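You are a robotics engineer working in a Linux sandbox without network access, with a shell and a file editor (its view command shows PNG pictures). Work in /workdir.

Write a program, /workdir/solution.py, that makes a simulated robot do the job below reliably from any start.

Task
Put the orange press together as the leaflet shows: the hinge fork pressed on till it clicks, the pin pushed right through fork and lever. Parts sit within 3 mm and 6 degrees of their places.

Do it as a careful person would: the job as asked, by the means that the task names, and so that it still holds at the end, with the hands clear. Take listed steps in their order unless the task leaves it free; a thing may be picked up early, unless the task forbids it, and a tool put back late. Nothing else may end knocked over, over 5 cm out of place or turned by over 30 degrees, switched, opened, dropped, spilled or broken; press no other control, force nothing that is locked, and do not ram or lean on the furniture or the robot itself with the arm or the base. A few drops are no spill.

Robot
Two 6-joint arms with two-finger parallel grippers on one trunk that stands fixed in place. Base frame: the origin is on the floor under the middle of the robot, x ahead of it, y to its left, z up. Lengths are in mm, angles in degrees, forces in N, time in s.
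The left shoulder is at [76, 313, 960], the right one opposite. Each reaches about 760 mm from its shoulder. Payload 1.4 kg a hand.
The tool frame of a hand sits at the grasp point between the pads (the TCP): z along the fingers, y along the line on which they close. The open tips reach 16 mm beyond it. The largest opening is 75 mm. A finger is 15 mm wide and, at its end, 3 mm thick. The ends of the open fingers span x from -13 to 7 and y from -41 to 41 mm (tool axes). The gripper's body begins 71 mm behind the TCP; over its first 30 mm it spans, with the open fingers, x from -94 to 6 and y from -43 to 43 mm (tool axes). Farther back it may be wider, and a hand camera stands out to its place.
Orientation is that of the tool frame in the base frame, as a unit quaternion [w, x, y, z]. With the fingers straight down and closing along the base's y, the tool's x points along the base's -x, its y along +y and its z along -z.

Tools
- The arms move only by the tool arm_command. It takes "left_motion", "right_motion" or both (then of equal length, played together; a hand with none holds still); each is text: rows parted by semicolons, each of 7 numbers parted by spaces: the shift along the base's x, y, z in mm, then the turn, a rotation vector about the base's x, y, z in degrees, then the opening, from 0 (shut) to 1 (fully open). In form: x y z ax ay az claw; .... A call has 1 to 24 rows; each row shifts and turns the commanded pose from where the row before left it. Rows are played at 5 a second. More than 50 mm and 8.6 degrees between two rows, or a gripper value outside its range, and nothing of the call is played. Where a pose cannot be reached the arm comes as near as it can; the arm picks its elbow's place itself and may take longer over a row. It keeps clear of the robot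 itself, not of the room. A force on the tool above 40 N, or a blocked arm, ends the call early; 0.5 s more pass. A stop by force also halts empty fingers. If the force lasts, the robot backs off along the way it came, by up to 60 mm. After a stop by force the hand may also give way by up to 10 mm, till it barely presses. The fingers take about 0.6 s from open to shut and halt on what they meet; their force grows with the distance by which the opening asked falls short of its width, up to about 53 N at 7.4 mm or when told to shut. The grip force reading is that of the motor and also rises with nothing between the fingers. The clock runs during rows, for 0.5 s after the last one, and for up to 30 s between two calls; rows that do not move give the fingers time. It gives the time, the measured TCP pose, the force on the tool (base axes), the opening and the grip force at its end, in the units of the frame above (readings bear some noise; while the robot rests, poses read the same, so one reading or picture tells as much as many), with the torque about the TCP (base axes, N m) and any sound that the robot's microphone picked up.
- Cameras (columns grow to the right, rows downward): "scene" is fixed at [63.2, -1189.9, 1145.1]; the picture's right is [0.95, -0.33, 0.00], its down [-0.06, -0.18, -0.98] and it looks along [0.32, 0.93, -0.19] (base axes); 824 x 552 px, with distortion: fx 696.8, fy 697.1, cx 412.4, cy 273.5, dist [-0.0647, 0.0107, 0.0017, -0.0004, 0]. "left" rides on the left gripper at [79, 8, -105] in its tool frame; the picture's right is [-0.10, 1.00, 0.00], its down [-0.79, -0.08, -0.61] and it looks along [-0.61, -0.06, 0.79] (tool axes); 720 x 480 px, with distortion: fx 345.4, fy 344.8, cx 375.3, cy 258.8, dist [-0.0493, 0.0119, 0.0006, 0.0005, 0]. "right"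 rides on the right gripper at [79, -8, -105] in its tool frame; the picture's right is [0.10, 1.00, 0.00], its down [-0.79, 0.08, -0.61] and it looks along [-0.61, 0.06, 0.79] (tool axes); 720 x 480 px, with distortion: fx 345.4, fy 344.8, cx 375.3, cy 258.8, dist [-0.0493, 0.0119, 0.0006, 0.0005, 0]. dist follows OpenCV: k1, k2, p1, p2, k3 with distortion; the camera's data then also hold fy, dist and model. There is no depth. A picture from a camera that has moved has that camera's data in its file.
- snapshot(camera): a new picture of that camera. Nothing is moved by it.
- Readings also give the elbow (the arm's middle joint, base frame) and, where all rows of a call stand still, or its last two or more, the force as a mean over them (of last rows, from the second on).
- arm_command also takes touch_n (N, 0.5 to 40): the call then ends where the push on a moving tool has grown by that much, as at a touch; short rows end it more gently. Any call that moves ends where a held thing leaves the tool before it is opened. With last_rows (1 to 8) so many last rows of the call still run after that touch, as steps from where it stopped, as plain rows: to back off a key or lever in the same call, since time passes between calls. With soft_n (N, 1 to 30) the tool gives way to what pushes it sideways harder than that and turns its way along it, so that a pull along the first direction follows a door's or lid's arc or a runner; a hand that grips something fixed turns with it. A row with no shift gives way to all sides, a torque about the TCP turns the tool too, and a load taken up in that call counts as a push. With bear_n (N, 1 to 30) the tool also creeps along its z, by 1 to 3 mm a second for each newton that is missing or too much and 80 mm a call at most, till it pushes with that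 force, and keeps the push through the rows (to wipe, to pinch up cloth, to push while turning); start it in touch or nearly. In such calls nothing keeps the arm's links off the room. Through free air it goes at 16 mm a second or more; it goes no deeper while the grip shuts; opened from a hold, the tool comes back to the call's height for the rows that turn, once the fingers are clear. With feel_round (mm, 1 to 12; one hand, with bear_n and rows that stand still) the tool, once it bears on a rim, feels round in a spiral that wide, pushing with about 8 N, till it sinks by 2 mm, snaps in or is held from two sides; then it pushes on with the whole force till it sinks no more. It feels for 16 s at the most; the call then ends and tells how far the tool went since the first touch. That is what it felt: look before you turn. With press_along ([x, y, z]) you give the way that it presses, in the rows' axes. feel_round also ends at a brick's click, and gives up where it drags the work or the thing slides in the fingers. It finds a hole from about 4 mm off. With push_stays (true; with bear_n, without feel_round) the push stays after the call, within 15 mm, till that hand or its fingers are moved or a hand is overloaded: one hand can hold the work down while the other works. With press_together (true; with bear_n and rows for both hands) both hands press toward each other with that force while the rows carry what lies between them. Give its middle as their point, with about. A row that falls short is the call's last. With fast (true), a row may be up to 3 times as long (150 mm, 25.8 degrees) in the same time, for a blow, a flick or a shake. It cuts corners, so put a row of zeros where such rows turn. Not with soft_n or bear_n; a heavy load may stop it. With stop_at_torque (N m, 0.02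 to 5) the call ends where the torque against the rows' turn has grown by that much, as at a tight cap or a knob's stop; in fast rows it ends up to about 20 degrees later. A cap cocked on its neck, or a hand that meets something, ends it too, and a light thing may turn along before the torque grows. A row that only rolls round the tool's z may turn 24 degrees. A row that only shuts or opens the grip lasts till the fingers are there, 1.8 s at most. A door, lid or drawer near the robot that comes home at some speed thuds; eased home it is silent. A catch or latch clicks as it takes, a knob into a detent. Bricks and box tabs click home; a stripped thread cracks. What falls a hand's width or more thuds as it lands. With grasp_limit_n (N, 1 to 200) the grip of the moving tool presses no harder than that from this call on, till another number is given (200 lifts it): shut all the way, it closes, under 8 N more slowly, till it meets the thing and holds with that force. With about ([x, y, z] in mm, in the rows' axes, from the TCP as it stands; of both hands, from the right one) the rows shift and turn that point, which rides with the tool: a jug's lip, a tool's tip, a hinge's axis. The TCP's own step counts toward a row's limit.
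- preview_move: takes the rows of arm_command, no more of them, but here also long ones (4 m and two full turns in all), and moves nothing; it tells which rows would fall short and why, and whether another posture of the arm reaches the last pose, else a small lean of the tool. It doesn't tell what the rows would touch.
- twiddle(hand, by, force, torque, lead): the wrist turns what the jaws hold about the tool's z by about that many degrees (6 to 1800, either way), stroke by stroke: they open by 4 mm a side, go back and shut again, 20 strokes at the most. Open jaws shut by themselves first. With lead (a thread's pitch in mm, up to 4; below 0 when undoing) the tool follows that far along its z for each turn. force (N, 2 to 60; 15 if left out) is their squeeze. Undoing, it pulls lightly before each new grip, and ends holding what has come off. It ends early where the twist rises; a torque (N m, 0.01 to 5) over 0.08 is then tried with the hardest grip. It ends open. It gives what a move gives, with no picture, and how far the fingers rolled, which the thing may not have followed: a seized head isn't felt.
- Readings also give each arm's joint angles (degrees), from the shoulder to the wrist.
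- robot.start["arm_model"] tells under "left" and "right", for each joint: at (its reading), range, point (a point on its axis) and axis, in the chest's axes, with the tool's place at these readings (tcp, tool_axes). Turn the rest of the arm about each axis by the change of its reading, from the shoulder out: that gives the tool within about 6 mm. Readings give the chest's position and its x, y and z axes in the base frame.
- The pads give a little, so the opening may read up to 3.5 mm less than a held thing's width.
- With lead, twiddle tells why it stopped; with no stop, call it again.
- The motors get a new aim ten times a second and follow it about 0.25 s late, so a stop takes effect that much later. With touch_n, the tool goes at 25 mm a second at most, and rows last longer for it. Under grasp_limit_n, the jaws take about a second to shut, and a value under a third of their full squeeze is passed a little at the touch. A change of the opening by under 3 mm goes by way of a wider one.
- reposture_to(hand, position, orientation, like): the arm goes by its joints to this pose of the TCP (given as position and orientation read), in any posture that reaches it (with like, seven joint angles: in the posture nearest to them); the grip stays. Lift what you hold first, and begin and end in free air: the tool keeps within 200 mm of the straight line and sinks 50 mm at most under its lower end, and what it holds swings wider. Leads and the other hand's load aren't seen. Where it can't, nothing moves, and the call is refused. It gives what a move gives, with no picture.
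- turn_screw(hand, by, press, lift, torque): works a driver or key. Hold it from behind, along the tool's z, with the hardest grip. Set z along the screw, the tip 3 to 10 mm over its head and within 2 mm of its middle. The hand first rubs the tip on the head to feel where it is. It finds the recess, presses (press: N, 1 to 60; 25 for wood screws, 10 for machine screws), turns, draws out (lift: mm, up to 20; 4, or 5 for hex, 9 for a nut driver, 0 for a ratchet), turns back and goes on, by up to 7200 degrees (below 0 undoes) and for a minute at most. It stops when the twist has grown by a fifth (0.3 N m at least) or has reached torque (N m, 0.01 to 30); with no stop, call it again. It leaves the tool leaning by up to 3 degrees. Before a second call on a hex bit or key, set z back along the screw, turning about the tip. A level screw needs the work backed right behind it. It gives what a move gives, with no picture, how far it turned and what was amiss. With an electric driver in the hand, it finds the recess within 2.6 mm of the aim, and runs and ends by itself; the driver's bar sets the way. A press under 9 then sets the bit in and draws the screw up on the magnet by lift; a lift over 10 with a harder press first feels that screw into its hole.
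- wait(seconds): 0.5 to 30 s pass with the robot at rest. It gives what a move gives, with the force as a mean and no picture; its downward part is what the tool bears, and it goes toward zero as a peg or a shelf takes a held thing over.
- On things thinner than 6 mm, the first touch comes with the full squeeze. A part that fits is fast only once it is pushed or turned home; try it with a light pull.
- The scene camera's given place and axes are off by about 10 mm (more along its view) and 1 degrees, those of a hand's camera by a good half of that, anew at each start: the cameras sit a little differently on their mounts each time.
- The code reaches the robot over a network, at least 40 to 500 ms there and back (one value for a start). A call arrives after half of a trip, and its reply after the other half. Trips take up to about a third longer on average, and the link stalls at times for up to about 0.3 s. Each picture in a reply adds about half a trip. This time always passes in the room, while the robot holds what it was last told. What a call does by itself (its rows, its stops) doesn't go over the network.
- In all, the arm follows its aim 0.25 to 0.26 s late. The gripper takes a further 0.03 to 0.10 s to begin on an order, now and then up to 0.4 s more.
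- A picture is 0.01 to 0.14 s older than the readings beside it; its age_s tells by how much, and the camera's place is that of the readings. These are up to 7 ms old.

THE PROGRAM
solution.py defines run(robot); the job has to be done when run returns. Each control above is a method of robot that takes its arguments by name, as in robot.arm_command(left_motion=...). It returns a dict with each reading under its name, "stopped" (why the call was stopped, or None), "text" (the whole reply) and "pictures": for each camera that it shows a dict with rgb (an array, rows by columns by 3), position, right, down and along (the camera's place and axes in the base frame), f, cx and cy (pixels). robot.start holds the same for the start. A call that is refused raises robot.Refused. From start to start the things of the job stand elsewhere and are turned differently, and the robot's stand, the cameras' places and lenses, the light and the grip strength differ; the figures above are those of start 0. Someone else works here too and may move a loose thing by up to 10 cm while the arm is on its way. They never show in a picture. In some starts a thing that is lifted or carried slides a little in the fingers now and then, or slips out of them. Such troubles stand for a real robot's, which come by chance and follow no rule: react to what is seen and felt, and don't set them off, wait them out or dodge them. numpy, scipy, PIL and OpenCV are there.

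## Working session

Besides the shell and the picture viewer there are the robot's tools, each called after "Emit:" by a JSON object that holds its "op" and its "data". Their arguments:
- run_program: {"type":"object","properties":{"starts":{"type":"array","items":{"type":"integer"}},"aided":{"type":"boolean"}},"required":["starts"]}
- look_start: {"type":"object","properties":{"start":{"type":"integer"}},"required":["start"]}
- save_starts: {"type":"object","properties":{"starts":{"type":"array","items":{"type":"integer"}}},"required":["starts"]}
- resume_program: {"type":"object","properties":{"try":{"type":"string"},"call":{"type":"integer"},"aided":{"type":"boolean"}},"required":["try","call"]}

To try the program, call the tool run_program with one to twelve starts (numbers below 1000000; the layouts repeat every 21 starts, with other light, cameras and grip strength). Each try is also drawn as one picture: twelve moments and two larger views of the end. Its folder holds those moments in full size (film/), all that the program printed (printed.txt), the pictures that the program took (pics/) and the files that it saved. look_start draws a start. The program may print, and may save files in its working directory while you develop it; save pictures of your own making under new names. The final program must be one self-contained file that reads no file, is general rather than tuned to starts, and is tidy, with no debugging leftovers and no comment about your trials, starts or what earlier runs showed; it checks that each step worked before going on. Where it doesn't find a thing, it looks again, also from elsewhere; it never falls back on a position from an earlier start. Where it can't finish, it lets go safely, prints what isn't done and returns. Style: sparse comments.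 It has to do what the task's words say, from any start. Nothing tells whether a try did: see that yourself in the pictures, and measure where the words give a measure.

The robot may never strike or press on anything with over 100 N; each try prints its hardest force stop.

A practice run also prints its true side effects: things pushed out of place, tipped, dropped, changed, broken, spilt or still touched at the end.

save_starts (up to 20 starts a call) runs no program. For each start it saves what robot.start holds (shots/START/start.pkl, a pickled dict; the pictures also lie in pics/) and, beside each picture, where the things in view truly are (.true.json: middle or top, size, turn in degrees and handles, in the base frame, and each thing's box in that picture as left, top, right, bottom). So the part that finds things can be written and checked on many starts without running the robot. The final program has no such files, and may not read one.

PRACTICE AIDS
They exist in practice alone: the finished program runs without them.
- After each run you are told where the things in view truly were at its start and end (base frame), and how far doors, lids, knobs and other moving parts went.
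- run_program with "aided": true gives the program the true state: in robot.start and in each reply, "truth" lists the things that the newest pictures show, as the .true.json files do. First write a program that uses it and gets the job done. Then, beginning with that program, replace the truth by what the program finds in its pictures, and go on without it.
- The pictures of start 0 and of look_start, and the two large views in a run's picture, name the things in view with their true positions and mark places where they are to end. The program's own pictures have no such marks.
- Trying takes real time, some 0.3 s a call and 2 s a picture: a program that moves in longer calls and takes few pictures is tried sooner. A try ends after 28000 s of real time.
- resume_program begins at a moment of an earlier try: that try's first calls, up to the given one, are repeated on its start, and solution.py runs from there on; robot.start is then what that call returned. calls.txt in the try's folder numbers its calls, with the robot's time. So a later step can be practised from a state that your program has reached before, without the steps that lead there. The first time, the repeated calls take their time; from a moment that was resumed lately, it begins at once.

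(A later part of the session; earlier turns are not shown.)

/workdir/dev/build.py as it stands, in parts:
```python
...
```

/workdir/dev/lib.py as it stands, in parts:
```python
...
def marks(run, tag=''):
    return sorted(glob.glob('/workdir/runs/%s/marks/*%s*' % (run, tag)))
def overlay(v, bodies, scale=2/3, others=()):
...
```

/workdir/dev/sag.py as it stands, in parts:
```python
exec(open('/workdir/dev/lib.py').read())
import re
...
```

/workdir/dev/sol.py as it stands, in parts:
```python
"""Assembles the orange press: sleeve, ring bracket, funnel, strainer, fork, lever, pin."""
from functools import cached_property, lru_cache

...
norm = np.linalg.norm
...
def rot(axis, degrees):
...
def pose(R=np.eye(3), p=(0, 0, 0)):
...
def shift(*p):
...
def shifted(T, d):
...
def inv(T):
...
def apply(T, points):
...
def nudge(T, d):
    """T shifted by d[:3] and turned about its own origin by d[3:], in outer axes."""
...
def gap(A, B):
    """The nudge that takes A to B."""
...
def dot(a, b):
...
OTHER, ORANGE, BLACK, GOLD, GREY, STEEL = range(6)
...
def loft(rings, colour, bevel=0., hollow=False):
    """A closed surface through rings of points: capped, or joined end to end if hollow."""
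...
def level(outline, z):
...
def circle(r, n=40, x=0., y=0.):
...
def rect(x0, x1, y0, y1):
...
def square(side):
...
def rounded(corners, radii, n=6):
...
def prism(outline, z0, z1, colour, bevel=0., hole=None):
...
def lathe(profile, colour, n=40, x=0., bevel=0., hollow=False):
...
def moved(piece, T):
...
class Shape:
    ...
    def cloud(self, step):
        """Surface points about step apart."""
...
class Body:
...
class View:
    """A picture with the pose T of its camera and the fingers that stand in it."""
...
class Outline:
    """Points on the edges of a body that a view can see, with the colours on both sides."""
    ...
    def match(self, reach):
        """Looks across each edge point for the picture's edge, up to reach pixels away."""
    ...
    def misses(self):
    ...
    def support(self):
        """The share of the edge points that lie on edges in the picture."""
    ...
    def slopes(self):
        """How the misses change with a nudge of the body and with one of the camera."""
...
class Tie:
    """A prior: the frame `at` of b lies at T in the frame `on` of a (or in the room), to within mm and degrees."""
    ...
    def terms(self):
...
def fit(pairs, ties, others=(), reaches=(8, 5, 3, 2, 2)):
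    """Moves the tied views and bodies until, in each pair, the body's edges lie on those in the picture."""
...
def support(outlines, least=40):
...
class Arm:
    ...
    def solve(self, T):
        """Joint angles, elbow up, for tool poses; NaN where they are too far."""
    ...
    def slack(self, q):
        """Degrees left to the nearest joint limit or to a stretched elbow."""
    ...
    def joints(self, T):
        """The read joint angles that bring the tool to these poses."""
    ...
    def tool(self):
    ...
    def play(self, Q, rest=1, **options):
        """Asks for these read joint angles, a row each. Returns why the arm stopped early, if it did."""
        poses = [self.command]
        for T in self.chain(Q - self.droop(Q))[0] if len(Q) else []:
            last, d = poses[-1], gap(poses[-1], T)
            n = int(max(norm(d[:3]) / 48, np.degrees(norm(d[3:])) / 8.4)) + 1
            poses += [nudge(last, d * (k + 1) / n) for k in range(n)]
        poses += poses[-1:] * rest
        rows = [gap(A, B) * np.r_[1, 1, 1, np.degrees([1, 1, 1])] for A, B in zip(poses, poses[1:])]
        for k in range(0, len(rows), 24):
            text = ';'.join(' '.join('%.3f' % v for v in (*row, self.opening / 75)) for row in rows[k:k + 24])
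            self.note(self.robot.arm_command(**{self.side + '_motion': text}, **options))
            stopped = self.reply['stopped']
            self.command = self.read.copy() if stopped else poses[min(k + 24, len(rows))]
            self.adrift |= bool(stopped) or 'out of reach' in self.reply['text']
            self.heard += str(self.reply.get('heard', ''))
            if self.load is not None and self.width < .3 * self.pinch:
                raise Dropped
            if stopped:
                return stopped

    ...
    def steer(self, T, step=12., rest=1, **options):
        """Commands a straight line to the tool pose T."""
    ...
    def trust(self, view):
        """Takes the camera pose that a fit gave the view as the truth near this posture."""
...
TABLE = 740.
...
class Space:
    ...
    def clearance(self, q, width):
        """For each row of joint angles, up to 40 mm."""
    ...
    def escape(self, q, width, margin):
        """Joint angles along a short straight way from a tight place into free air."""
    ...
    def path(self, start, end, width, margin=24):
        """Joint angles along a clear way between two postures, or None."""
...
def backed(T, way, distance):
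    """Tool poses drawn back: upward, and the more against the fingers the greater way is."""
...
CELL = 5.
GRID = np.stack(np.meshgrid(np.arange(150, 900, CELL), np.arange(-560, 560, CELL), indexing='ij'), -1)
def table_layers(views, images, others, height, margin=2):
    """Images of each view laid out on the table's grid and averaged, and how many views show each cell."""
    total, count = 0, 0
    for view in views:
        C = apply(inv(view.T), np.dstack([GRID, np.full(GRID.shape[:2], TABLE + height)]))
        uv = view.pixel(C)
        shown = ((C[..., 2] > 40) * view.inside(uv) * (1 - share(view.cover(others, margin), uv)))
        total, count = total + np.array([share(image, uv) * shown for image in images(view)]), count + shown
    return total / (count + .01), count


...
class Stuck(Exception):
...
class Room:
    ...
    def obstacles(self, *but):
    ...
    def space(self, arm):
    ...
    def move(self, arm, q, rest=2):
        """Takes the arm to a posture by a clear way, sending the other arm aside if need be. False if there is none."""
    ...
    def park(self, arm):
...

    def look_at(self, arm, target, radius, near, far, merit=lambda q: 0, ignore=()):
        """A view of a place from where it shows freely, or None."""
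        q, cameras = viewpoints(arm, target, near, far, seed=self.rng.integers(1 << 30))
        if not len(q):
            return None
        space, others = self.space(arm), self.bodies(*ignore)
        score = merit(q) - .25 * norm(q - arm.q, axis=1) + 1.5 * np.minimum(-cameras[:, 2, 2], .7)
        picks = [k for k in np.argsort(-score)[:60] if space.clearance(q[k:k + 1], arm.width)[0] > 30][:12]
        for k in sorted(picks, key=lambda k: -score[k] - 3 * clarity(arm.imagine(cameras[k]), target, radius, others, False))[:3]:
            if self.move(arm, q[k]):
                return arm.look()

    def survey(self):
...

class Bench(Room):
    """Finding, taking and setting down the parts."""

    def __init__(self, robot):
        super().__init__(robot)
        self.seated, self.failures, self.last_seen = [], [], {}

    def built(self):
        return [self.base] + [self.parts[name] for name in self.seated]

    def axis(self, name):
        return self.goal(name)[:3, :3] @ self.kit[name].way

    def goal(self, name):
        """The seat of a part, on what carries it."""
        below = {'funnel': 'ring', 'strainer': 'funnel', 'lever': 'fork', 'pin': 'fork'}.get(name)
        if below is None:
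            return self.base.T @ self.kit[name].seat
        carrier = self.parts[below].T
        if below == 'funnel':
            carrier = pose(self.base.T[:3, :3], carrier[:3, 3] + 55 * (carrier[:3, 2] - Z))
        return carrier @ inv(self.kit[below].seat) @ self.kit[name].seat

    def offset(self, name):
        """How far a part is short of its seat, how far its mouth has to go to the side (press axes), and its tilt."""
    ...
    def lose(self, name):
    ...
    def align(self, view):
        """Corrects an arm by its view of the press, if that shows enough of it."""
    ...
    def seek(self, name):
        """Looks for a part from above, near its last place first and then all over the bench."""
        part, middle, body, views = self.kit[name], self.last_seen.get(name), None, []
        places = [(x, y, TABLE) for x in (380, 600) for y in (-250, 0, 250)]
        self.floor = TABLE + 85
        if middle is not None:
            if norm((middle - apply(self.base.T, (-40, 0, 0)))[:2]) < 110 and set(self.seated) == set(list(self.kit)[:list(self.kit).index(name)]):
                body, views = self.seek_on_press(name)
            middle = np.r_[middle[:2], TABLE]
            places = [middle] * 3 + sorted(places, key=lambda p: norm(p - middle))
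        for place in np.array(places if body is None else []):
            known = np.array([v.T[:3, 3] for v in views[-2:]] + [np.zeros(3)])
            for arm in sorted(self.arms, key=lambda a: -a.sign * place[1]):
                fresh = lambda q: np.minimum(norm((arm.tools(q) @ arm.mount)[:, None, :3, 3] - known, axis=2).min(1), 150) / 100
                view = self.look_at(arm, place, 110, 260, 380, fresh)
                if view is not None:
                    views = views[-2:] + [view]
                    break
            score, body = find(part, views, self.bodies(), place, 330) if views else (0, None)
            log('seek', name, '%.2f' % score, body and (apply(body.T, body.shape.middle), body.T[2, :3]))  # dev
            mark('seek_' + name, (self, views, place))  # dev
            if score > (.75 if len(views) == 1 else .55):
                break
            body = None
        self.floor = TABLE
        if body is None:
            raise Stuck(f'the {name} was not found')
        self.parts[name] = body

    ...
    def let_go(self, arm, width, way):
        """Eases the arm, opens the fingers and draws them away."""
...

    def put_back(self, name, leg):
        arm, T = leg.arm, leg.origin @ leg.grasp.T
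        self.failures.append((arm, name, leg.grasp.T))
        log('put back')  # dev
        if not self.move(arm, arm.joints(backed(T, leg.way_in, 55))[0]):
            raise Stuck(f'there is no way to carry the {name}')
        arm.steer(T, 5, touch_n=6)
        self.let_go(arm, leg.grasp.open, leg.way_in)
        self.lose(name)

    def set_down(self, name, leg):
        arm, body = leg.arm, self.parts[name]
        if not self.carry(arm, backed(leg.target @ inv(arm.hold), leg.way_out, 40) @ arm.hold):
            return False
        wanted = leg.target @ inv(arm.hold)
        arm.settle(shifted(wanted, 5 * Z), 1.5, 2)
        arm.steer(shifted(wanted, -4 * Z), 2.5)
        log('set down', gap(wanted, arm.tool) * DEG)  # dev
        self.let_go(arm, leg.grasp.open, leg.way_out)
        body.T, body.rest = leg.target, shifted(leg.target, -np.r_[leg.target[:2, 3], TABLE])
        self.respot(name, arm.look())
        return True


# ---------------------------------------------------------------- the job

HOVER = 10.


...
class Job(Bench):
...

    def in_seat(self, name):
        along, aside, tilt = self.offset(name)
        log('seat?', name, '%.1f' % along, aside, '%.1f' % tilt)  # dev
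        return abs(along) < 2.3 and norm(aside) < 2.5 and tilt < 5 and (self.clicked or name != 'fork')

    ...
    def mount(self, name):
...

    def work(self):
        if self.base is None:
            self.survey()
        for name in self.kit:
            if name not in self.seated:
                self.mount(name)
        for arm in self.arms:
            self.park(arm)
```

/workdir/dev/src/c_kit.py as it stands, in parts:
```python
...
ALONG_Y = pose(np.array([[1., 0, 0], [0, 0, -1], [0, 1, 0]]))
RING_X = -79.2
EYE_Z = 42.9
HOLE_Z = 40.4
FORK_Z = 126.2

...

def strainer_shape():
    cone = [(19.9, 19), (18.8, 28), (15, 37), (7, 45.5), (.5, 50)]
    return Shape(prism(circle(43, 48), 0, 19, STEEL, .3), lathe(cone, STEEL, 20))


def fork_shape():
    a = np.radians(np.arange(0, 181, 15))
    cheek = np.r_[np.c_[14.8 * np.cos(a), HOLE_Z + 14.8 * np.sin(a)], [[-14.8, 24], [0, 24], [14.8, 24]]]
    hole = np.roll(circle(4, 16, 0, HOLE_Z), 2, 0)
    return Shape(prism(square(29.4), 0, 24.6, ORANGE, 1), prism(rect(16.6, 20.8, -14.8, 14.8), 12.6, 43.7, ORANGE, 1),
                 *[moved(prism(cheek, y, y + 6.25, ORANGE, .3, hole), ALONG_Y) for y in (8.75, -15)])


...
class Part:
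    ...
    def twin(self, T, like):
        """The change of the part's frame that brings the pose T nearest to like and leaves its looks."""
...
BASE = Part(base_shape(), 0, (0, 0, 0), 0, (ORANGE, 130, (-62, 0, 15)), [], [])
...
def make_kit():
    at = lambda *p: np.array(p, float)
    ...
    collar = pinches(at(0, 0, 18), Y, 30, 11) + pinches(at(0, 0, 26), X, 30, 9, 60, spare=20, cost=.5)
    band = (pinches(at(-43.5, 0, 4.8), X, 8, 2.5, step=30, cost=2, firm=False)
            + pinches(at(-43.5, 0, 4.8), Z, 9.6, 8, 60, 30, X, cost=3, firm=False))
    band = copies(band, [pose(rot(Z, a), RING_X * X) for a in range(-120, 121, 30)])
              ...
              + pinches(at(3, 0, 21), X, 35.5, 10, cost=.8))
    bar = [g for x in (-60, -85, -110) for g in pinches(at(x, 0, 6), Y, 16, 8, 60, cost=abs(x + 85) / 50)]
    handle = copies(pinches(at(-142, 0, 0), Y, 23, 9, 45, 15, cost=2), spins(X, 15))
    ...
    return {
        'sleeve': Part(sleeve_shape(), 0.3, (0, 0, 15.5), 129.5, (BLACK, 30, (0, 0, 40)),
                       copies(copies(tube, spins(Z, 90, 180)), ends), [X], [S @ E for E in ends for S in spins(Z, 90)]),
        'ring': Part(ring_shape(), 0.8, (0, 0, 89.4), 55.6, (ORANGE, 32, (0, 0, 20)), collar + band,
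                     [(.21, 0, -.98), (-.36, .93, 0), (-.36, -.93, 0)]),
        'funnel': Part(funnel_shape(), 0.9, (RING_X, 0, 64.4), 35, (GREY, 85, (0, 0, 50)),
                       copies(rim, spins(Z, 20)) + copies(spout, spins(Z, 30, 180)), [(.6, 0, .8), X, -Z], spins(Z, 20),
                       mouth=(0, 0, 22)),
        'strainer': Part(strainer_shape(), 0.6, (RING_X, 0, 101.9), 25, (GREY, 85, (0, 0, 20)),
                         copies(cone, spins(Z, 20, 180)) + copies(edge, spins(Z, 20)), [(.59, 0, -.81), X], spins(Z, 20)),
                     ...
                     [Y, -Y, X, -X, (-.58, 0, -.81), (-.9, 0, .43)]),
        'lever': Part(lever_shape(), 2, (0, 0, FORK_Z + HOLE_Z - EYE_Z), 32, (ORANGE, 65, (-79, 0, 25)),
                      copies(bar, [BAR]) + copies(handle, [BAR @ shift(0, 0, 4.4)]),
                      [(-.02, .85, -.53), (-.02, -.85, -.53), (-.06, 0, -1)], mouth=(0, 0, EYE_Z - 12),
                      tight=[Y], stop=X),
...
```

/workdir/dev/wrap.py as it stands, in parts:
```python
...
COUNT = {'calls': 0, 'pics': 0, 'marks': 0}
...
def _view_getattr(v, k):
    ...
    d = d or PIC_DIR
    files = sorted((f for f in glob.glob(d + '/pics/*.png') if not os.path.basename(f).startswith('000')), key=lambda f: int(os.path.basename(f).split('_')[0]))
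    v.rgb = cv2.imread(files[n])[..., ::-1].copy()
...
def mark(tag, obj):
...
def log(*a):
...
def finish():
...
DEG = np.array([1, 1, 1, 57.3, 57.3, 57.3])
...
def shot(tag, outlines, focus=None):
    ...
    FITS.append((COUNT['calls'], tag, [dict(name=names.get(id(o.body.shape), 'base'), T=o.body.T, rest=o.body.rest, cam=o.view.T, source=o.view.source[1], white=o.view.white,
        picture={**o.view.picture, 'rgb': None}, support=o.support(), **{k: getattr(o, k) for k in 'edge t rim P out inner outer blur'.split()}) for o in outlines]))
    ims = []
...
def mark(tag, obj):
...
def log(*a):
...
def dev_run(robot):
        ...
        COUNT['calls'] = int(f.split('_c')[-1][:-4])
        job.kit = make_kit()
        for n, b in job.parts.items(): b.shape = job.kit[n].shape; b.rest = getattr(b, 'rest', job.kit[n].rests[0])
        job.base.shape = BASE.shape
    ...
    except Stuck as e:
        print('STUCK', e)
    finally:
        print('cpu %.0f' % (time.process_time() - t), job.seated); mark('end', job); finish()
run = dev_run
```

View /tmp/a.png

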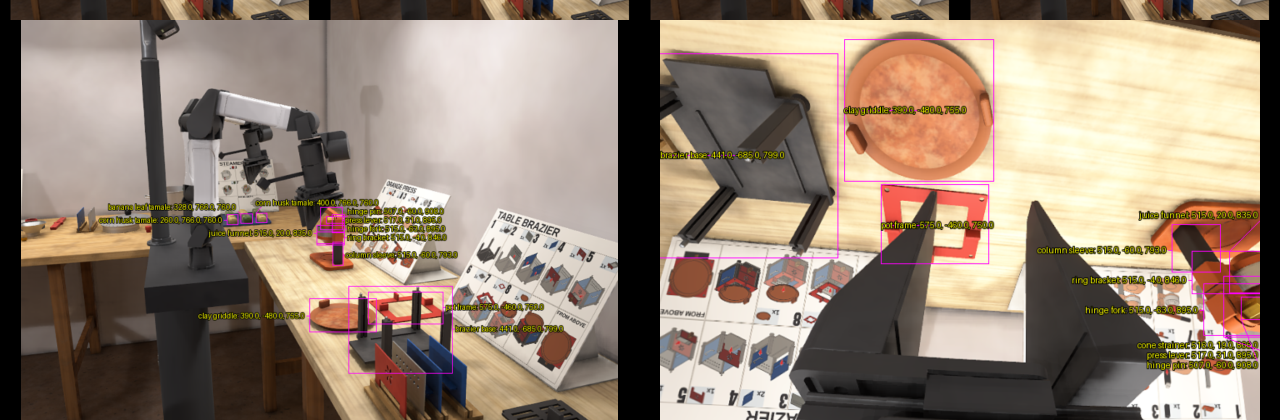

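```bash
cd /workdir/dev; cat > refit.py <<'E'
"""python refit.py RUNGLOB...: refits the literals of the shape functions in src/c_kit.py from fits.pkl. Prints, changes nothing."""
exec(open('/workdir/dev/lib.py').read())
import re, inspect
SRC=open('/workdir/dev/src/c_kit.py').read()
# per shape: literal text -> prior sigma ; 'a|b' = context template with {} ; negatives of the same literal follow it
FREE={'base':['-155.','65','30','50','29.5','20','3.2','15','18','143.2','15.5'],
 'sleeve':['26.2','3','19.3'],
 'ring':['29.9','33.8','18.4','47.5','39.5','9.6','10.9'],
 'funnel':['9','38','22','34.6','46.8','44','37.8','36','4'],
 'strainer':['19.9','18.8','15','7','43','19'],
 'fork':['14.8','29.4','24.6','16.6','20.8','12.6','43.7','6.25','8.75','15','4','HOLE_Z'],
 'lever':['35.4','34.5','29','24.3','13.3','44.6','16.2','8','4.1','129.5','1.8','13.6','11.6','4.4','195.5','128.5','79','EYE_Z'],
 'pin':['10.4','22','4','3','35','36']}
exec(open('/workdir/dev/refit_free.py').read()) if os.path.exists('/workdir/dev/refit_free.py') else 0
def maker(name):
    text=re.search(r'def %s_shape\(\):.*?\n\n\n'%name,SRC,re.S).group(0)
    if name=='lever': text=text.replace('    dome =',"    BAR = shift(0, 0, EYE_Z) @ pose(rot(Y, SLOPE))\n    dome =",1)
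    vals=[]
    for k,lit in enumerate(FREE[name]):
        lit=lit.lstrip('-')
        text,n=re.subn(r'(?<![\w.\[])%s(?![\w.])(?!\)? \+)|(?<=\[)%s(?![\w.])'%((re.escape(lit),)*2) if 0 else r'(?<![\w.$])%s(?![\w.])'%re.escape(lit),'P$%d$'%k,text)
        vals.append(float(eval(lit)))
    # counts must stay integers
    text=re.sub(r'(\] \* |, )P\$(\d+)\$(\)\), 0, 74|, P\$\d+\$\))',lambda m:m.group(0),text)
    return text,vals
E
cat > refit.py <<'E'
"""python refit.py RUNGLOB...: refits the {marked} numbers of the shapes in refit_shapes.py from fits.pkl. Prints only."""
exec(open('/workdir/dev/lib.py').read())
import re
np.set_printoptions(precision=2)
TEXT=open('/workdir/dev/refit_shapes.py').read()
MAKE,P0,KEYS={}, {}, {}
for name,body in re.findall(r'def (\w+)_shape\(\):(.*?)\n\n\n',TEXT+'\n\n\n',re.S):
    keys=list(dict.fromkeys(re.findall(r'\{(.*?)\}',body))); KEYS[name]=keys
    P0[name]=np.array([float(k.split(':')[0]) for k in keys])
    g=dict(globals()); exec('def f(P):'+re.sub(r'\{(.*?)\}',lambda m:'P[%d]'%keys.index(m.group(1)),body),g); MAKE[name]=g['f']
at={}; n=0
for name in MAKE: at[name]=slice(n,n+len(P0[name])); n+=len(P0[name])
x0=np.concatenate([P0[k] for k in MAKE]); x=x0.copy()
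S0={k:MAKE[k](P0[k]) for k in MAKE}
kit=make_kit(); kit['base']=BASE
for k in S0: assert np.allclose(S0[k].V,kit[k].shape.V,atol=1e-3) and (S0[k].E==kit[k].shape.E).all(),k
dV={k:np.array([(MAKE[k](P0[k]+1e-3*e).V-S0[k].V)/1e-3 for e in np.eye(len(P0[k]))]) for k in MAKE}
shots=[]
for d in [d for a in sys.argv[1:] for d in sorted(glob.glob('/workdir/runs/'+a))]:
    files=sorted((f for f in glob.glob(d+'/pics/*.png') if not os.path.basename(f).startswith('000')),key=lambda f:int(os.path.basename(f).split('_')[0]))
    used=[]
    for c,tag,O in pickle.load(open(d+'/fits.pkl','rb')):
        O=[o for o in O if len(o['P'])>8 and o['support']>.42]
        if not O or tag=='press' or any(n==O[-1]['name'] and norm(p-(inv(O[-1]['T'])@O[-1]['cam'])[:3,3])<22 for n,p in used): continue
        used.append((O[-1]['name'],(inv(O[-1]['T'])@O[-1]['cam'])[:3,3])); shots.append((files,tag,O))
print(len(shots),'shots')
state=[]
for it in range(4):
    H,g=np.diag(np.full(n,1/1.5**2)),(x-x0)/1.5**2; sup={k:[] for k in MAKE}
    for si,(files,tag,O) in enumerate(shots):
        if it==0:
            views={o['source']:None for o in O}
            for o in O: views[o['source']]=views[o['source']] or View({**o['picture'],'rgb':np.zeros((480,720,0))},o['cam'],o['white'])
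            bodies={o['name']:Body(S0[o['name']],o['T']) for o in O}; outs=[]
            for o in O:
                w=Outline.__new__(Outline); w.__dict__.update({k:o[k] for k in 'edge t rim P out inner outer blur'.split()}); w.view,w.body,w.name,w.P0=views[o['source']],bodies[o['name']],o['name'],o['P']
                E=S0[w.name].E[w.edge]; w.dP=dV[w.name][:,E[:,0]]*w.t+dV[w.name][:,E[:,1]]*(1-w.t); outs.append(w)
            ties=[Tie(b,2.5,2) for k,b in bodies.items() if k!='base']+[Tie(v,1.2,.4) for v in views.values()]
            state.append((views,outs,ties))
        views,outs,ties=state[si]
        for w in outs: w.P=w.P0+np.tensordot((x-x0)[at[w.name]],w.dP,1)
        for s,v in views.items(): v.rgb=cv2.imread(files[s])[...,::-1].copy()
        for w in outs: w.match([5,4,3,2][it])
        for v in views.values():
            for k in ('rgb','image','classes'): v.__dict__.pop(k,0)
        free=[t.b for t in ties]; loc={id(v):slice(n+6*k,n+6*k+6) for k,v in enumerate(free)}; N=n+6*len(free)
        for rep in range(2):
            rows,rhs=[],[]
            for t in ties:
                m,sl=t.terms(); J=np.zeros((6,N))
                for o,A in sl:
                    if id(o) in loc: J[:,loc[id(o)]]=A
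                rows.append(J); rhs.append(m)
            for w in outs:
                m,sc=w.misses(),np.hypot(np.where(w.rim,1.,1.5),w.blur)
                k=(np.sqrt(w.weight/(1+(m/([2.5,2,1.3,1][it]*sc))**2)**2)/sc*.5)[:,None]; Jb,Jv=w.slopes(); J=np.zeros((len(m),N))
                if id(w.body) in loc: J[:,loc[id(w.body)]]=Jb
                J[:,loc[id(w.view)]]=Jv; J[:,at[w.name]]=dot(w.dP@w.body.T[:3,:3].T,Jb[:,:3]).T
                rows.append(J*k); rhs.append(m*k[:,0])
            J,m=np.vstack(rows),np.concatenate(rhs); A,B=J[:,:n],J[:,n:]; K=np.linalg.inv(B.T@B)
            step=-K@B.T@m
            for v in free: v.T=nudge(v.T,step[loc[id(v)].start-n:loc[id(v)].stop-n])
        H+=A.T@A-A.T@B@K@B.T@A; g+=A.T@m-A.T@B@K@B.T@m
        for w in outs: sup[w.name].append(w.support())
    x-=np.linalg.solve(H,g); sd=np.sqrt(np.diag(np.linalg.inv(H)))
    print(it,{k:(len(v),round(np.mean(v),3)) for k,v in sup.items() if v})
for k in MAKE: print(k,'  '.join('%s>%.2f%s'%(key,v,'?' if s>.15 else '') for key,v,s in zip(KEYS[k],x[at[k]],sd[at[k]])))
rel={}
for (views,outs,ties),(f,tag,O) in zip(state,shots):
    B={w.name:w.body for w in outs}
    if tag=='measure' and 'base' in B and len(views)>1:
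        for k,b in B.items():
            if k not in ('base',O[-1]['name']) and sum(len(w.P) for w in outs if w.name==k)>80:
                M=inv(B['base'].T)@b.T; M=M@kit[k].twin(M,np.eye(4)); rel.setdefault(k,[]).append(gap(np.eye(4),M)*DEG)
for k,v in rel.items(): print('seat',k,len(v),np.median(v,0),np.std(v,0))
E
cat > refit_shapes.py <<'E'
def base_shape():
    plate = rounded(np.array([[-155., -{65}], [{30}, -{50}], [{30}, {50}], [-155, {65}]]), ({29.5}, {20}, {20}, {29.5}))
    column = [level(square(side), z) for side, z in (({18}, 15), ({18}, {143.2}), ({15.5}, 145))]
    return Shape(prism(plate, {3.2}, 15, ORANGE, 2.2), loft(column, STEEL, .3))


def sleeve_shape():
    return Shape(prism(rounded(square({26.2}), [{3}] * 4, 4), 0, 74, BLACK, .3, rounded(square({19.3}), [.2] * 4, 4)))


def ring_shape():
    return Shape(prism(square({29.9}), 0, {33.8}, ORANGE, .7, square({18.4})),
                 prism(circle(47.5, 48, {-79.2}), {0:ring}, {9.6}, ORANGE, .1, circle({39.5}, 48, {-79.2})),
                 prism(rect({-79.2} + 41.5, -14, -{10.9}, {10.9}), {0:ring}, {9.6}, ORANGE))


def funnel_shape():
    profile = [({9}, 0), ({9}, {4}), ({38}, {22}), ({38}, {34.6}), (46.8, {34.6}), (46.8, {62}), ({44}, {62}), ({44}, {37.8}), ({36}, {37.8}),
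               ({36}, {23}), ({6.5}, 5), ({6.5}, 0)]
    return Shape(lathe(profile, STEEL, 48, hollow=True))


def strainer_shape():
    cone = [({19.9}, {19}), ({18.8}, 28), ({15}, 37), ({7}, 45.5), (.5, {50})]
    return Shape(prism(circle(43, 48), 0, {19}, STEEL, .3), lathe(cone, STEEL, 20))


def fork_shape():
    a = np.radians(np.arange(0, 181, 15))
    cheek = np.r_[np.c_[{14.8} * np.cos(a), {40.4:top} + {14.8} * np.sin(a)], [[-{14.8}, 24], [0, 24], [{14.8}, 24]]]
    hole = np.roll(circle({4}, 16, {0:holex}, {40.4}), 2, 0)
    return Shape(prism(square({29.4}), 0, {24.6}, ORANGE, 1), prism(rect({16.6}, {20.8}, -{14.8:plate}, {14.8:plate}), {12.6}, {43.7}, ORANGE, 1),
                 *[moved(prism(cheek, y, y + {15} - {8.75}, ORANGE, .3, hole), ALONG_Y) for y in ({8.75}, -{15})])


def lever_shape():
    BAR = shift(0, 0, {42.9}) @ pose(rot(Y, {3.2:slope}))
    dome = [({35.4}, 0), ({34.5}, 13), ({29}, 26), ({24.3}, 36.2), ({13.3}, {44.6}), ({13.3}, 47)]
    return Shape(moved(prism(circle({16.2}, 24, 0, {42.9}), -{8:eye}, {8:eye}, ORANGE, .3, circle({4.1}, 24, 0, {42.9})), ALONG_Y),
                 moved(prism(rect(-{129.5}, -8, -{8:bar}, {8:bar}), -{1.8}, {13.6}, ORANGE, .3), BAR),
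                 moved(prism(circle({11.6}, 24, -{4.4}), -{195.5}, -{128.5}, BLACK, 2.4), BAR @ pose(rot(Y, 90))),
                 lathe(dome, ORANGE, 32, -{79}))


def pin_shape():
    lay = pose(rot(X, -90))
    return Shape(moved(prism(circle({10.4}, 6), -{22}, 0, GOLD, .3), lay),
                 moved(lathe([({4}, 0), ({4}, {35}), ({3}, {36})], STEEL, 20), lay))
E
time python refit.py '016_*' '018_*'
```

```text
101 shots
0 {'base': (84, 0.83), 'sleeve': (43, 0.586), 'ring': (72, 0.75), 'funnel': (63, 0.728), 'strainer': (33, 0.682), 'fork': (33, 0.596), 'lever': (27, 0.483), 'pin': (8, 0.154)}
1 {'base': (84, 0.843), 'sleeve': (43, 0.61), 'ring': (72, 0.769), 'funnel': (63, 0.769), 'strainer': (33, 0.713), 'fork': (33, 0.613), 'lever': (27, 0.49), 'pin': (8, 0.158)}
2 {'base': (84, 0.845), 'sleeve': (43, 0.612), 'ring': (72, 0.779), 'funnel': (63, 0.783), 'strainer': (33, 0.74), 'fork': (33, 0.622), 'lever': (27, 0.492), 'pin': (8, 0.165)}
3 {'base': (84, 0.839), 'sleeve': (43, 0.616), 'ring': (72, 0.777), 'funnel': (63, 0.784), 'strainer': (33, 0.756), 'fork': (33, 0.625), 'lever': (27, 0.486), 'pin': (8, 0.166)}
base 65>65.03  30>29.89  50>49.89  29.5>29.71?  20>19.93?  18>17.91  143.2>142.91?  15.5>14.70?  3.2>3.20?
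sleeve 26.2>26.62  3>3.12?  19.3>18.80?
ring 29.9>29.35  33.8>34.49  18.4>18.09  -79.2>-79.47  0:ring>0.57  9.6>10.40  39.5>39.61  10.9>10.84
funnel 9>8.97?  4>4.42?  38>38.69  22>22.22?  34.6>34.26?  62>62.14?  44>44.25  37.8>37.34?  36>36.39  23>22.47?  6.5>6.21?
strainer 19.9>19.41  19>19.10  18.8>19.50  15>16.32  7>9.17?  50>50.48?
fork 14.8>14.88  40.4:top>41.20  4>4.18  0:holex>0.01  40.4>41.02  29.4>29.26  24.6>24.89?  16.6>16.82  20.8>20.71  14.8:plate>14.86  12.6>12.48?  43.7>44.10?  15>14.97  8.75>8.76
lever 42.9>43.97?  3.2:slope>2.72?  35.4>35.58?  34.5>34.79?  29>29.76?  24.3>24.57?  13.3>13.62  44.6>46.16?  16.2>16.52  8:eye>7.83  4.1>4.33?  129.5>129.33?  8:bar>7.97  1.8>1.51?  13.6>14.23?  11.6>11.73  4.4>5.28?  195.5>196.28?  128.5>127.37?  79>79.09?
pin 10.4>10.40?  22>22.08?  4>4.09?  35>35.07?  3>3.17?  36>36.27?
seat sleeve 6 [ 0.15 -0.42 16.48 -0.18  0.02 -0.19] [ 0.29  2.91 65.02  2.38  0.29  0.41]
seat ring 24 [-0.05  0.06 89.79  0.02 -1.32  0.22] [0.32 0.46 0.69 0.21 0.46 0.46]
seat funnel 21 [-79.51  -0.55  64.66  -0.23  -1.35  -0.  ] [0.6  0.63 0.55 0.38 0.31 0.  ]
seat strainer 2 [-78.68   0.15 101.56  -0.4   -1.52  -0.  ] [0.32 0.06 0.39 0.17 0.13 0.  ]
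seat fork 10 [ -0.07  -0.54 127.31  -0.85  -0.37  -0.04] [0.52 0.44 0.63 1.02 0.71 0.41]
seat lever 4 [  1.02   0.54 125.72   0.28  -2.19  -0.59] [ 1.54  0.58 12.59  0.17  1.17  0.44]
real	0m27.471s
user	0m48.532s
sys	0m5.144s
```

```bash
cd /workdir/dev; ls ../runs/018_start8/pics | grep png | tr '\n' ' '; ls ../runs/016_start8/pics | grep png | head -8 | tr '\n' ' '; python -c "
import pickle
F=pickle.load(open('/workdir/runs/018_start8/fits.pkl','rb')); print([(c,o[0]['source']) for c,t,o in F])"
```

```text
348_left.png 351_left.png 357_left.png 360_left.png 365_left.png 368_left.png 371_left.png 374_left.png 375_right.png 376_left.png 378_left.png 379_right.png 394_left.png 395_right.png 397_left.png 398_right.png 400_left.png 401_right.png 405_left.png 406_right.png 410_left.png 416_left.png 420_left.png 424_left.png 427_left.png 430_left.png 433_left.png 434_right.png 441_left.png 442_right.png 444_left.png 445_right.png 447_left.png 448_right.png 452_left.png 453_right.png 000_left.png 000_right.png 000_scene.png 002_left.png 005_left.png 010_left.png 014_left.png 017_left.png [(306, 0), (312, 1), (315, 2), (319, 3), (322, 4), (325, 5), (325, 5), (325, 5), (325, 5), (329, 6), (330, 8), (330, 8), (330, 8), (330, 8), (333, 9), (348, 11), (351, 13), (354, 15), (359, 17), (362, 19), (368, 20), (372, 21), (376, 22), (379, 23), (382, 24), (385, 25), (393, 27), (396, 29), (399, 31), (404, 33)]
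```

```bash
cd /workdir/dev; mv ../runs/018_start8/pics/348_left.png ../runs/018_start8/pics/000_348_left.png; python - <<'E'
s=open('wrap.py').read()
s=s.replace("        job.kit = make_kit()\n","        COUNT['pics'] = len(robot.start.get('pictures') or ())\n        job.kit = make_kit()\n")
open('wrap.py','w').write(s)
E
time python refit.py '016_*' '018_*' | tail -15
```

```text
3 {'base': (84, 0.928), 'sleeve': (43, 0.618), 'ring': (72, 0.866), 'funnel': (63, 0.87), 'strainer': (33, 0.791), 'fork': (33, 0.817), 'lever': (27, 0.734), 'pin': (8, 0.761)}
base 65>65.01  30>29.88  50>49.88  29.5>29.64?  20>19.91?  18>17.91  143.2>142.88?  15.5>14.70?  3.2>3.22?
sleeve 26.2>26.62  3>3.11?  19.3>18.79?
ring 29.9>29.35  33.8>34.53  18.4>18.09  -79.2>-79.47  0:ring>0.61  9.6>10.43  39.5>39.61  10.9>10.83
funnel 9>8.92?  4>4.39?  38>38.68  22>22.20?  34.6>34.24?  62>62.14?  44>44.25  37.8>37.32?  36>36.39  23>22.46?  6.5>6.20?
strainer 19.9>19.42  19>19.10  18.8>19.52  15>16.32  7>9.16?  50>50.50?
fork 14.8>14.89  40.4:top>41.34  4>4.19  0:holex>-0.01  40.4>41.11  29.4>29.30  24.6>24.91?  16.6>16.80  20.8>20.75  14.8:plate>14.86  12.6>12.55?  43.7>44.18?  15>15.03  8.75>8.73
lever 42.9>44.05?  3.2:slope>2.66?  35.4>35.61  34.5>34.78?  29>29.85?  24.3>24.58?  13.3>13.67  44.6>46.23?  16.2>16.50  8:eye>7.89  4.1>4.33?  129.5>129.15?  8:bar>7.98  1.8>1.41?  13.6>14.36?  11.6>11.72  4.4>5.68?  195.5>196.61?  128.5>127.72?  79>79.10?
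pin 10.4>10.38  22>21.96?  4>3.83  35>34.98?  3>2.86?  36>35.40?
seat sleeve 6 [ 0.16 -0.42 16.45 -0.16 -0.02 -0.21] [ 0.27  2.95 65.04  2.33  0.3   0.4 ]
seat ring 24 [ 0.02  0.06 89.75 -0.   -1.33  0.22] [0.32 0.43 0.57 0.23 0.42 0.47]
seat funnel 21 [-79.43  -0.52  64.66  -0.2   -1.36  -0.  ] [0.56 0.5  0.52 0.34 0.27 0.  ]
seat strainer 2 [-78.72   0.18 101.55  -0.38  -1.47  -0.  ] [0.31 0.04 0.35 0.17 0.13 0.  ]
seat fork 10 [ -0.19  -0.53 127.26  -0.64  -0.34   0.02] [0.61 0.36 0.52 1.01 0.67 0.43]
seat lever 4 [  1.49   0.43 124.59   0.16  -1.8   -0.49] [ 1.54  0.48 13.08  0.14  0.96  0.38]
real	0m32.240s
user	0m55.368s
sys	0m6.092s
```

```bash
cd /workdir/dev; cat > refit_shapes.py <<'E'
def base_shape():
    plate = rounded(np.array([[-155., -{65}], [{29.9}, -{49.9}], [{29.9}, {49.9}], [-155, {65}]]), ({29.6}, {20}, {20}, {29.6}))
    column = [level(square(side), z) for side, z in (({17.9}, 15), ({17.9}, {142.9}), ({14.7}, 145))]
    return Shape(prism(plate, {3.2}, 15, ORANGE, 2.2), loft(column, STEEL, .3))


def sleeve_shape():
    return Shape(prism(rounded(square({26.6}), [{3.1}] * 4, 4), 0, 74, BLACK, .3, rounded(square({18.9}), [.2] * 4, 4)))


def ring_shape():
    return Shape(prism(square({29.4}), 0, {34.5}, ORANGE, .7, square({18.1})),
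                 prism(circle(47.5, 48, {-79.4}), {.6}, {10.4}, ORANGE, .1, circle({39.6}, 48, {-79.4})),
                 prism(rect({-79.4} + 41.5, -14, -{10.8}, {10.8}), {.6}, {10.4}, ORANGE))


def funnel_shape():
    profile = [({9}, 0), ({9}, {4.4}), ({38.7}, {22.2}), ({38.7}, {34.3}), (46.8, {34.3}), (46.8, {62.1}), ({44.2}, {62.1}), ({44.2}, {37.3}),
               ({36.4}, {37.3}), ({36.4}, {22.5}), ({6.2}, 5), ({6.2}, 0)]
    return Shape(lathe(profile, STEEL, 48, hollow=True))


def strainer_shape():
    cone = [({19.5}, {19.1}), ({19.4}, 28), ({16.3}, 37), ({9.2}, 45.5), (.5, {50.5})]
    return Shape(prism(circle(43, 48), 0, {19.1}, STEEL, .3), lathe(cone, STEEL, 20))


def fork_shape():
    a = np.radians(np.arange(0, 181, 15))
    cheek = np.r_[np.c_[{14.9} * np.cos(a), {41.2} + {14.9} * np.sin(a)], [[-{14.9}, 24], [0, 24], [{14.9}, 24]]]
    hole = np.roll(circle({4.2}, 16, 0, {41.2}), 2, 0)
    return Shape(prism(square({29.3}), 0, {24.9}, ORANGE, 1), prism(rect({16.8}, {20.8}, -{14.9:plate}, {14.9:plate}), {12.6}, {44.2}, ORANGE, 1),
                 *[moved(prism(cheek, y, y + {15} - {8.75}, ORANGE, .3, hole), ALONG_Y) for y in ({8.75}, -{15})])


def lever_shape():
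    BAR = shift(0, 0, {44}) @ pose(rot(Y, {2.6:slope}))
    dome = [({35.6}, 0), ({34.8}, 13), ({29.9}, 26), ({24.6}, 36.2), ({13.7}, {46.2}), ({13.7}, 48)]
    return Shape(moved(prism(circle({16.5}, 24, 0, {44}), -{7.9}, {7.9}, ORANGE, .3, circle({4.3}, 24, 0, {44})), ALONG_Y),
                 moved(prism(rect(-{129}, -8, -{8:bar}, {8:bar}), -{1.4}, {14.4}, ORANGE, .3), BAR),
                 moved(prism(circle({11.7}, 24, -{5.9}), -{196.8}, -{127.7}, BLACK, 2.4), BAR @ pose(rot(Y, 90))),
                 lathe(dome, ORANGE, 32, -{79.1}))


def pin_shape():
    lay = pose(rot(X, -90))
    return Shape(moved(prism(circle({10.4}, 6), -{22}, 0, GOLD, .3), lay),
                 moved(lathe([({3.85}, 0), ({3.85}, {34.8}), ({2.9}, {35.8})], STEEL, 20), lay))
E
cat > adopt.py <<'E'
"""Copies refit_shapes.py into src/c_kit.py."""
import re
T=open('refit_shapes.py').read()+'\n\n'; S=open('src/c_kit.py').read()
for name,body in re.findall(r'def (\w+)_shape\(\):(.*?)\n\n\n',T,re.S):
    body=re.sub(r'\{(.*?)(:\w+)?\}',r'\1',body)
    if name=='ring':
        v=re.search(r'48, (-[\d.]+)\)',body).group(1); body=body.replace(v,'RING_X'); S=re.sub(r'RING_X = .*','RING_X = '+v,S)
    if name=='fork':
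        v=re.search(r'16, 0, ([\d.]+)\)',body).group(1); body=body.replace(v,'HOLE_Z').replace('y + 15 - 8.75','y + 6.25'); S=re.sub(r'HOLE_Z = .*','HOLE_Z = '+v,S)
    if name=='lever':
        l,v,a=re.search(r'(\n    BAR = shift\(0, 0, ([\d.]+)\) @ pose\(rot\(Y, ([\d.]+)\)\))',body).groups(); body=body.replace(l,'').replace('0, %s)'%v,'0, EYE_Z)')
        S=re.sub(r'EYE_Z = .*','EYE_Z = '+v,S); S=re.sub(r'BAR = .*','BAR = shift(0, 0, EYE_Z) @ pose(rot(Y, %s))'%a,S)
    S=re.sub(r'def %s_shape\(\):.*?\n\n\n'%name,lambda m:'def %s_shape():%s\n\n\n'%(name,body),S,flags=re.S)
open('src/c_kit.py','w').write(S)
E
python adopt.py; python - <<'E'
s=open('src/c_kit.py').read()
for a,b in (("FORK_Z = 126.2","FORK_Z = 127"),("(0, 0, 15.5), 129.5","(0, 0, 16), 129"),("(0, 0, 89.4), 55.6","(0, 0, 89.7), 55.3"),("(RING_X, 0, 64.4)","(RING_X, 0, 66.1)"),("(RING_X, 0, 101.9)","(RING_X, 0, 103.2)"),
  ("shift(0, 0, 4.4)","shift(0, 0, 5.9)"),("at(x, 0, 6)","at(x, 0, 6.5)"),("at(-43.5, 0, 4.8), X","at(-43.5, 0, 5.3), X"),("at(-43.5, 0, 4.8), Z","at(-43.5, 0, 5.5), Z"),("EYE_Z), 32,","EYE_Z), 31.4,")):
    assert a in s,a; s=s.replace(a,b)
open('src/c_kit.py','w').write(s)
E
sed -n '/^ALONG_Y/,/^def blade/p' src/c_kit.py | head -60; python build.py lib; python - <<'E'
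exec(open('/workdir/dev/lib.py').read())
for n,p in make_kit().items(): print(n,np.ptp(p.shape.V,axis=0),len(p.grasps))
E
```

```text
ALONG_Y = pose(np.array([[1., 0, 0], [0, 0, -1], [0, 1, 0]]))
RING_X = -79.4
EYE_Z = 44
HOLE_Z = 41.2
FORK_Z = 127


def base_shape():
    plate = rounded(np.array([[-155., -65], [29.9, -49.9], [29.9, 49.9], [-155, 65]]), (29.6, 20, 20, 29.6))
    column = [level(square(side), z) for side, z in ((17.9, 15), (17.9, 142.9), (14.7, 145))]
    return Shape(prism(plate, 3.2, 15, ORANGE, 2.2), loft(column, STEEL, .3))


@lru_cache(maxsize=None)
def leaflet_shape():
    return Shape(moved(prism(rect(-210, 210, 0, 2), 0, 306, GREY), pose(rot(X, -30))))


def sleeve_shape():
    return Shape(prism(rounded(square(26.6), [3.1] * 4, 4), 0, 74, BLACK, .3, rounded(square(18.9), [.2] * 4, 4)))


def ring_shape():
    return Shape(prism(square(29.4), 0, 34.5, ORANGE, .7, square(18.1)),
                 prism(circle(47.5, 48, RING_X), .6, 10.4, ORANGE, .1, circle(39.6, 48, RING_X)),
                 prism(rect(RING_X + 41.5, -14, -10.8, 10.8), .6, 10.4, ORANGE))


def funnel_shape():
    profile = [(9, 0), (9, 4.4), (38.7, 22.2), (38.7, 34.3), (46.8, 34.3), (46.8, 62.1), (44.2, 62.1), (44.2, 37.3),
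               (36.4, 37.3), (36.4, 22.5), (6.2, 5), (6.2, 0)]
    return Shape(lathe(profile, STEEL, 48, hollow=True))


def strainer_shape():
    cone = [(19.5, 19.1), (19.4, 28), (16.3, 37), (9.2, 45.5), (.5, 50.5)]
    return Shape(prism(circle(43, 48), 0, 19.1, STEEL, .3), lathe(cone, STEEL, 20))


def fork_shape():
    a = np.radians(np.arange(0, 181, 15))
    cheek = np.r_[np.c_[14.9 * np.cos(a), HOLE_Z + 14.9 * np.sin(a)], [[-14.9, 24], [0, 24], [14.9, 24]]]
    hole = np.roll(circle(4.2, 16, 0, HOLE_Z), 2, 0)
    return Shape(prism(square(29.3), 0, 24.9, ORANGE, 1), prism(rect(16.8, 20.8, -14.9, 14.9), 12.6, 44.2, ORANGE, 1),
                 *[moved(prism(cheek, y, y + 6.25, ORANGE, .3, hole), ALONG_Y) for y in (8.75, -15)])


BAR = shift(0, 0, EYE_Z) @ pose(rot(Y, 2.6))


def lever_shape():
    dome = [(35.6, 0), (34.8, 13), (29.9, 26), (24.6, 36.2), (13.7, 46.2), (13.7, 48)]
    return Shape(moved(prism(circle(16.5, 24, 0, EYE_Z), -7.9, 7.9, ORANGE, .3, circle(4.3, 24, 0, EYE_Z)), ALONG_Y),
                 moved(prism(rect(-129, -8, -8, 8), -1.4, 14.4, ORANGE, .3), BAR),
                 moved(prism(circle(11.7, 24, -5.9), -196.8, -127.7, BLACK, 2.4), BAR @ pose(rot(Y, 90))),
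                 lathe(dome, ORANGE, 32, -79.1))


def pin_shape():
    lay = pose(rot(X, -90))
1880 lines
sleeve [26.6 26.6 74. ] 336
ring [141.6  95.   34.5] 292
funnel [93.6 93.6 62.1] 349
strainer [86.  86.  50.5] 378
fork [35.7 30.  56.1] 216
lever [213.4  71.2  70.5] 299
pin [20.8 57.8 18. ] 240
```

```bash
cd /workdir/dev; cat > ed.py <<'E'
def sub(f,a,b,n=1):
    s=open('/workdir/dev/src/'+f).read(); assert s.count(a)==n,(f,a,s.count(a)); open('/workdir/dev/src/'+f,'w').write(s.replace(a,b))
def cut(f,a,b,new):
    """Replaces from a up to (not including) b; b None = the end."""
    s=open('/workdir/dev/src/'+f).read(); assert s.count(a)==1,(f,a,s.count(a)); i=s.index(a); j=len(s) if b is None else s.index(b,i+1)
    open('/workdir/dev/src/'+f,'w').write(s[:i]+new+s[j:])
E
python - <<'E'
from ed import *
sub('e_arm.py',"if self.load is not None and self.width < .3 * self.pinch:","if self.load is not None and (self.width < .3 * self.pinch or 'left the tool' in str(stopped)):")
sub('i_parts.py',"set(self.seated) == set(list(self.kit)[:list(self.kit).index(name)])","set(self.seated) >= set(list(self.kit)[:list(self.kit).index(name)])")
sub('i_parts.py',"""        return [self.base] + [self.parts[name] for name in self.seated]
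""","""        return [self.base] + [self.parts[name] for name in self.seated]

    def missing(self):
        return [name for name in self.kit if name not in self.seated]
""")
sub('i_parts.py',"""        below = {'funnel': 'ring', 'strainer': 'funnel', 'lever': 'fork', 'pin': 'fork'}.get(name)
""","""        below = CARRIERS.get(name)
""")
sub('i_parts.py',"""class Bench(Room):""","""CARRIERS = {'funnel': 'ring', 'strainer': 'funnel', 'lever': 'fork', 'pin': 'fork'}


class Bench(Room):""")
sub('j_job.py',"""        for view in views:
            view.arm.trust(view)
        if arm.load is body:""","""        for view in views:
            if support([o for o in outlines if o.view is view]) > .4:
                view.arm.trust(view)
        if arm.load is body:""")
cut('j_job.py',"    def work(self):",None,'''    def inspect(self):
        """Looks the press over from both sides, and strikes off the parts that are not in their seats."""
        middle, built = apply(self.base.T, (-50, 0, 110)), self.built()
        views = [self.look_at(arm, middle, 100, 230, 330, ignore=built, steep=.4) for arm in self.arms]
        views = [view for view in views if view is not None]
        for view in views:
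            self.align(view)
        ties = [Tie(v, 2, .5) for v in views] + [Tie(b, 2, 2) for b in built[1:]]
        outlines, _ = fit([(v, b) for v in views for b in built], ties, self.bodies(), (8, 5, 3, 2, 2))
        shot('inspect', outlines)  # dev
        for name in self.seated[:]:
            own = [o for o in outlines if o.body is self.parts[name]]
            log('inspect', name, '%.2f' % support(own), sum(len(o.P) for o in own))  # dev
            if CARRIERS.get(name) in self.missing() or sum(len(o.P) for o in own) > 40 and support(own) < .3:
                self.seated.remove(name)
                self.lose(name)
            elif not self.in_seat(name, 1.2):
                self.seated.remove(name)

    def work(self):
        if self.base is None:
            self.survey()
        for _ in range(12):
            name = self.missing()[0]
            self.mount(name)
            if name in ('fork', 'lever', 'pin'):
                self.inspect()
            if not self.missing():
                return
        raise Stuck('the parts do not stay in their seats')

    def leave(self):
        """Sets down what is still held, and takes the hands away."""
        for arm in self.arms:
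            if arm.load is not None:
                name = next(name for name, body in self.parts.items() if body is arm.load)
                self.put_away(name, arm)
        for arm in self.arms:
            self.park(arm)


def run(robot):
    job = Job(robot)
    try:
        job.work()
    except (Stuck, robot.Refused) as trouble:
        print(f"Not done: {', '.join(job.missing())} ({trouble}).")
    finally:
        job.leave()
''')
sub('j_job.py',"""    def in_seat(self, name):
        along, aside, tilt = self.offset(name)
""","""    def in_seat(self, name, slack=1.):
        along, aside, tilt = self.offset(name)
""")
sub('j_job.py',"return abs(along) < 2.3 and norm(aside) < 2.5 and tilt < 5 and","return max(abs(along) / 2.2, norm(aside) / 2.5, tilt / 4.5) < slack and")
sub('h_room.py',"merit=lambda q: 0, ignore=()):","merit=lambda q: 0, ignore=(), steep=.7):")
sub('h_room.py',"1.5 * np.minimum(-cameras[:, 2, 2], .7)","1.5 * np.minimum(-cameras[:, 2, 2], steep)")
cut('i_parts.py',"    def put_back(","    def set_down(",'''    def put_back(self, name, leg):
        arm, T = leg.arm, leg.origin @ leg.grasp.T
        self.failures.append((arm, name, leg.grasp.T))
        log('put back')  # dev
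        if self.parts[name].rest is not None and self.move(arm, arm.joints(backed(T, leg.way_in, 55))[0]):
            arm.steer(T, 5, touch_n=8)
            self.let_go(arm, leg.grasp.open, leg.way_in)
        else:
            self.put_away(name, arm)
        self.lose(name)

    def put_away(self, name, arm):
        """Lowers a held part, turned as it is, onto the nearest bare wood that the arm can get to."""
        body = self.parts[name]
        points = apply(body.T, body.shape.cloud(12))
        middle, low = points.mean(0), min(points[:, 2].min(), arm.tool[2, 3] - 18)
        margin = cv2.distanceTransform(self.bare.astype(np.uint8), cv2.DIST_L2, 3) * CELL
        places = GRID[::6, ::6][margin[::6, ::6] > 50]
        room = np.minimum(cKDTree(self.obstacles(body)[:, :2]).query(places)[0] - body.shape.radius, 50)
        for p in places[np.argsort(norm(places - middle[:2], axis=1) - 8 * room)]:
            T = shifted(arm.tool, np.r_[p - middle[:2], TABLE - low])
            q = arm.joints(np.array([shifted(T, 45 * Z), T]))
            if arm.slack(q).min() > 0 and self.space(arm).clearance(q[:1], 75)[0] > 15 and self.move(arm, q[0]):
                arm.steer(T, 5, touch_n=8)
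                break
        self.let_go(arm, arm.width + 24, 0)

''')
sub('j_job.py',"""            if arm.load is not None:
                name = next(name for name, body in self.parts.items() if body is arm.load)
                self.put_away(name, arm)
""","""            for name in [name for name, body in self.parts.items() if body is arm.load]:
                with suppress(Dropped):
                    self.put_away(name, arm)
            arm.load = None
""")
sub('a_geo.py',"from functools","from contextlib import suppress\nfrom functools")
s=open('wrap.py').read()
s=s.replace("""        print('STUCK', e)
    finally:
        print('cpu %.0f' % (time.process_time() - t), job.seated); mark('end', job); finish()""","""        print('STUCK', e)
    finally:
        mark('end', job); finish(); job.leave(); finish(); print('cpu %.0f' % (time.process_time() - t), 'missing', job.missing())""")
open('wrap.py','w').write(s)
E
python build.py dev; python -c "
import py_compile; py_compile.compile('/workdir/solution.py')"; python -m pyflakes sol.py 2>&1 | grep -v "undefined name '\(log\|shot\|mark\|DEG\)'" | head
```

```text
1947 lines
python3.13: No module named pyflakes
```

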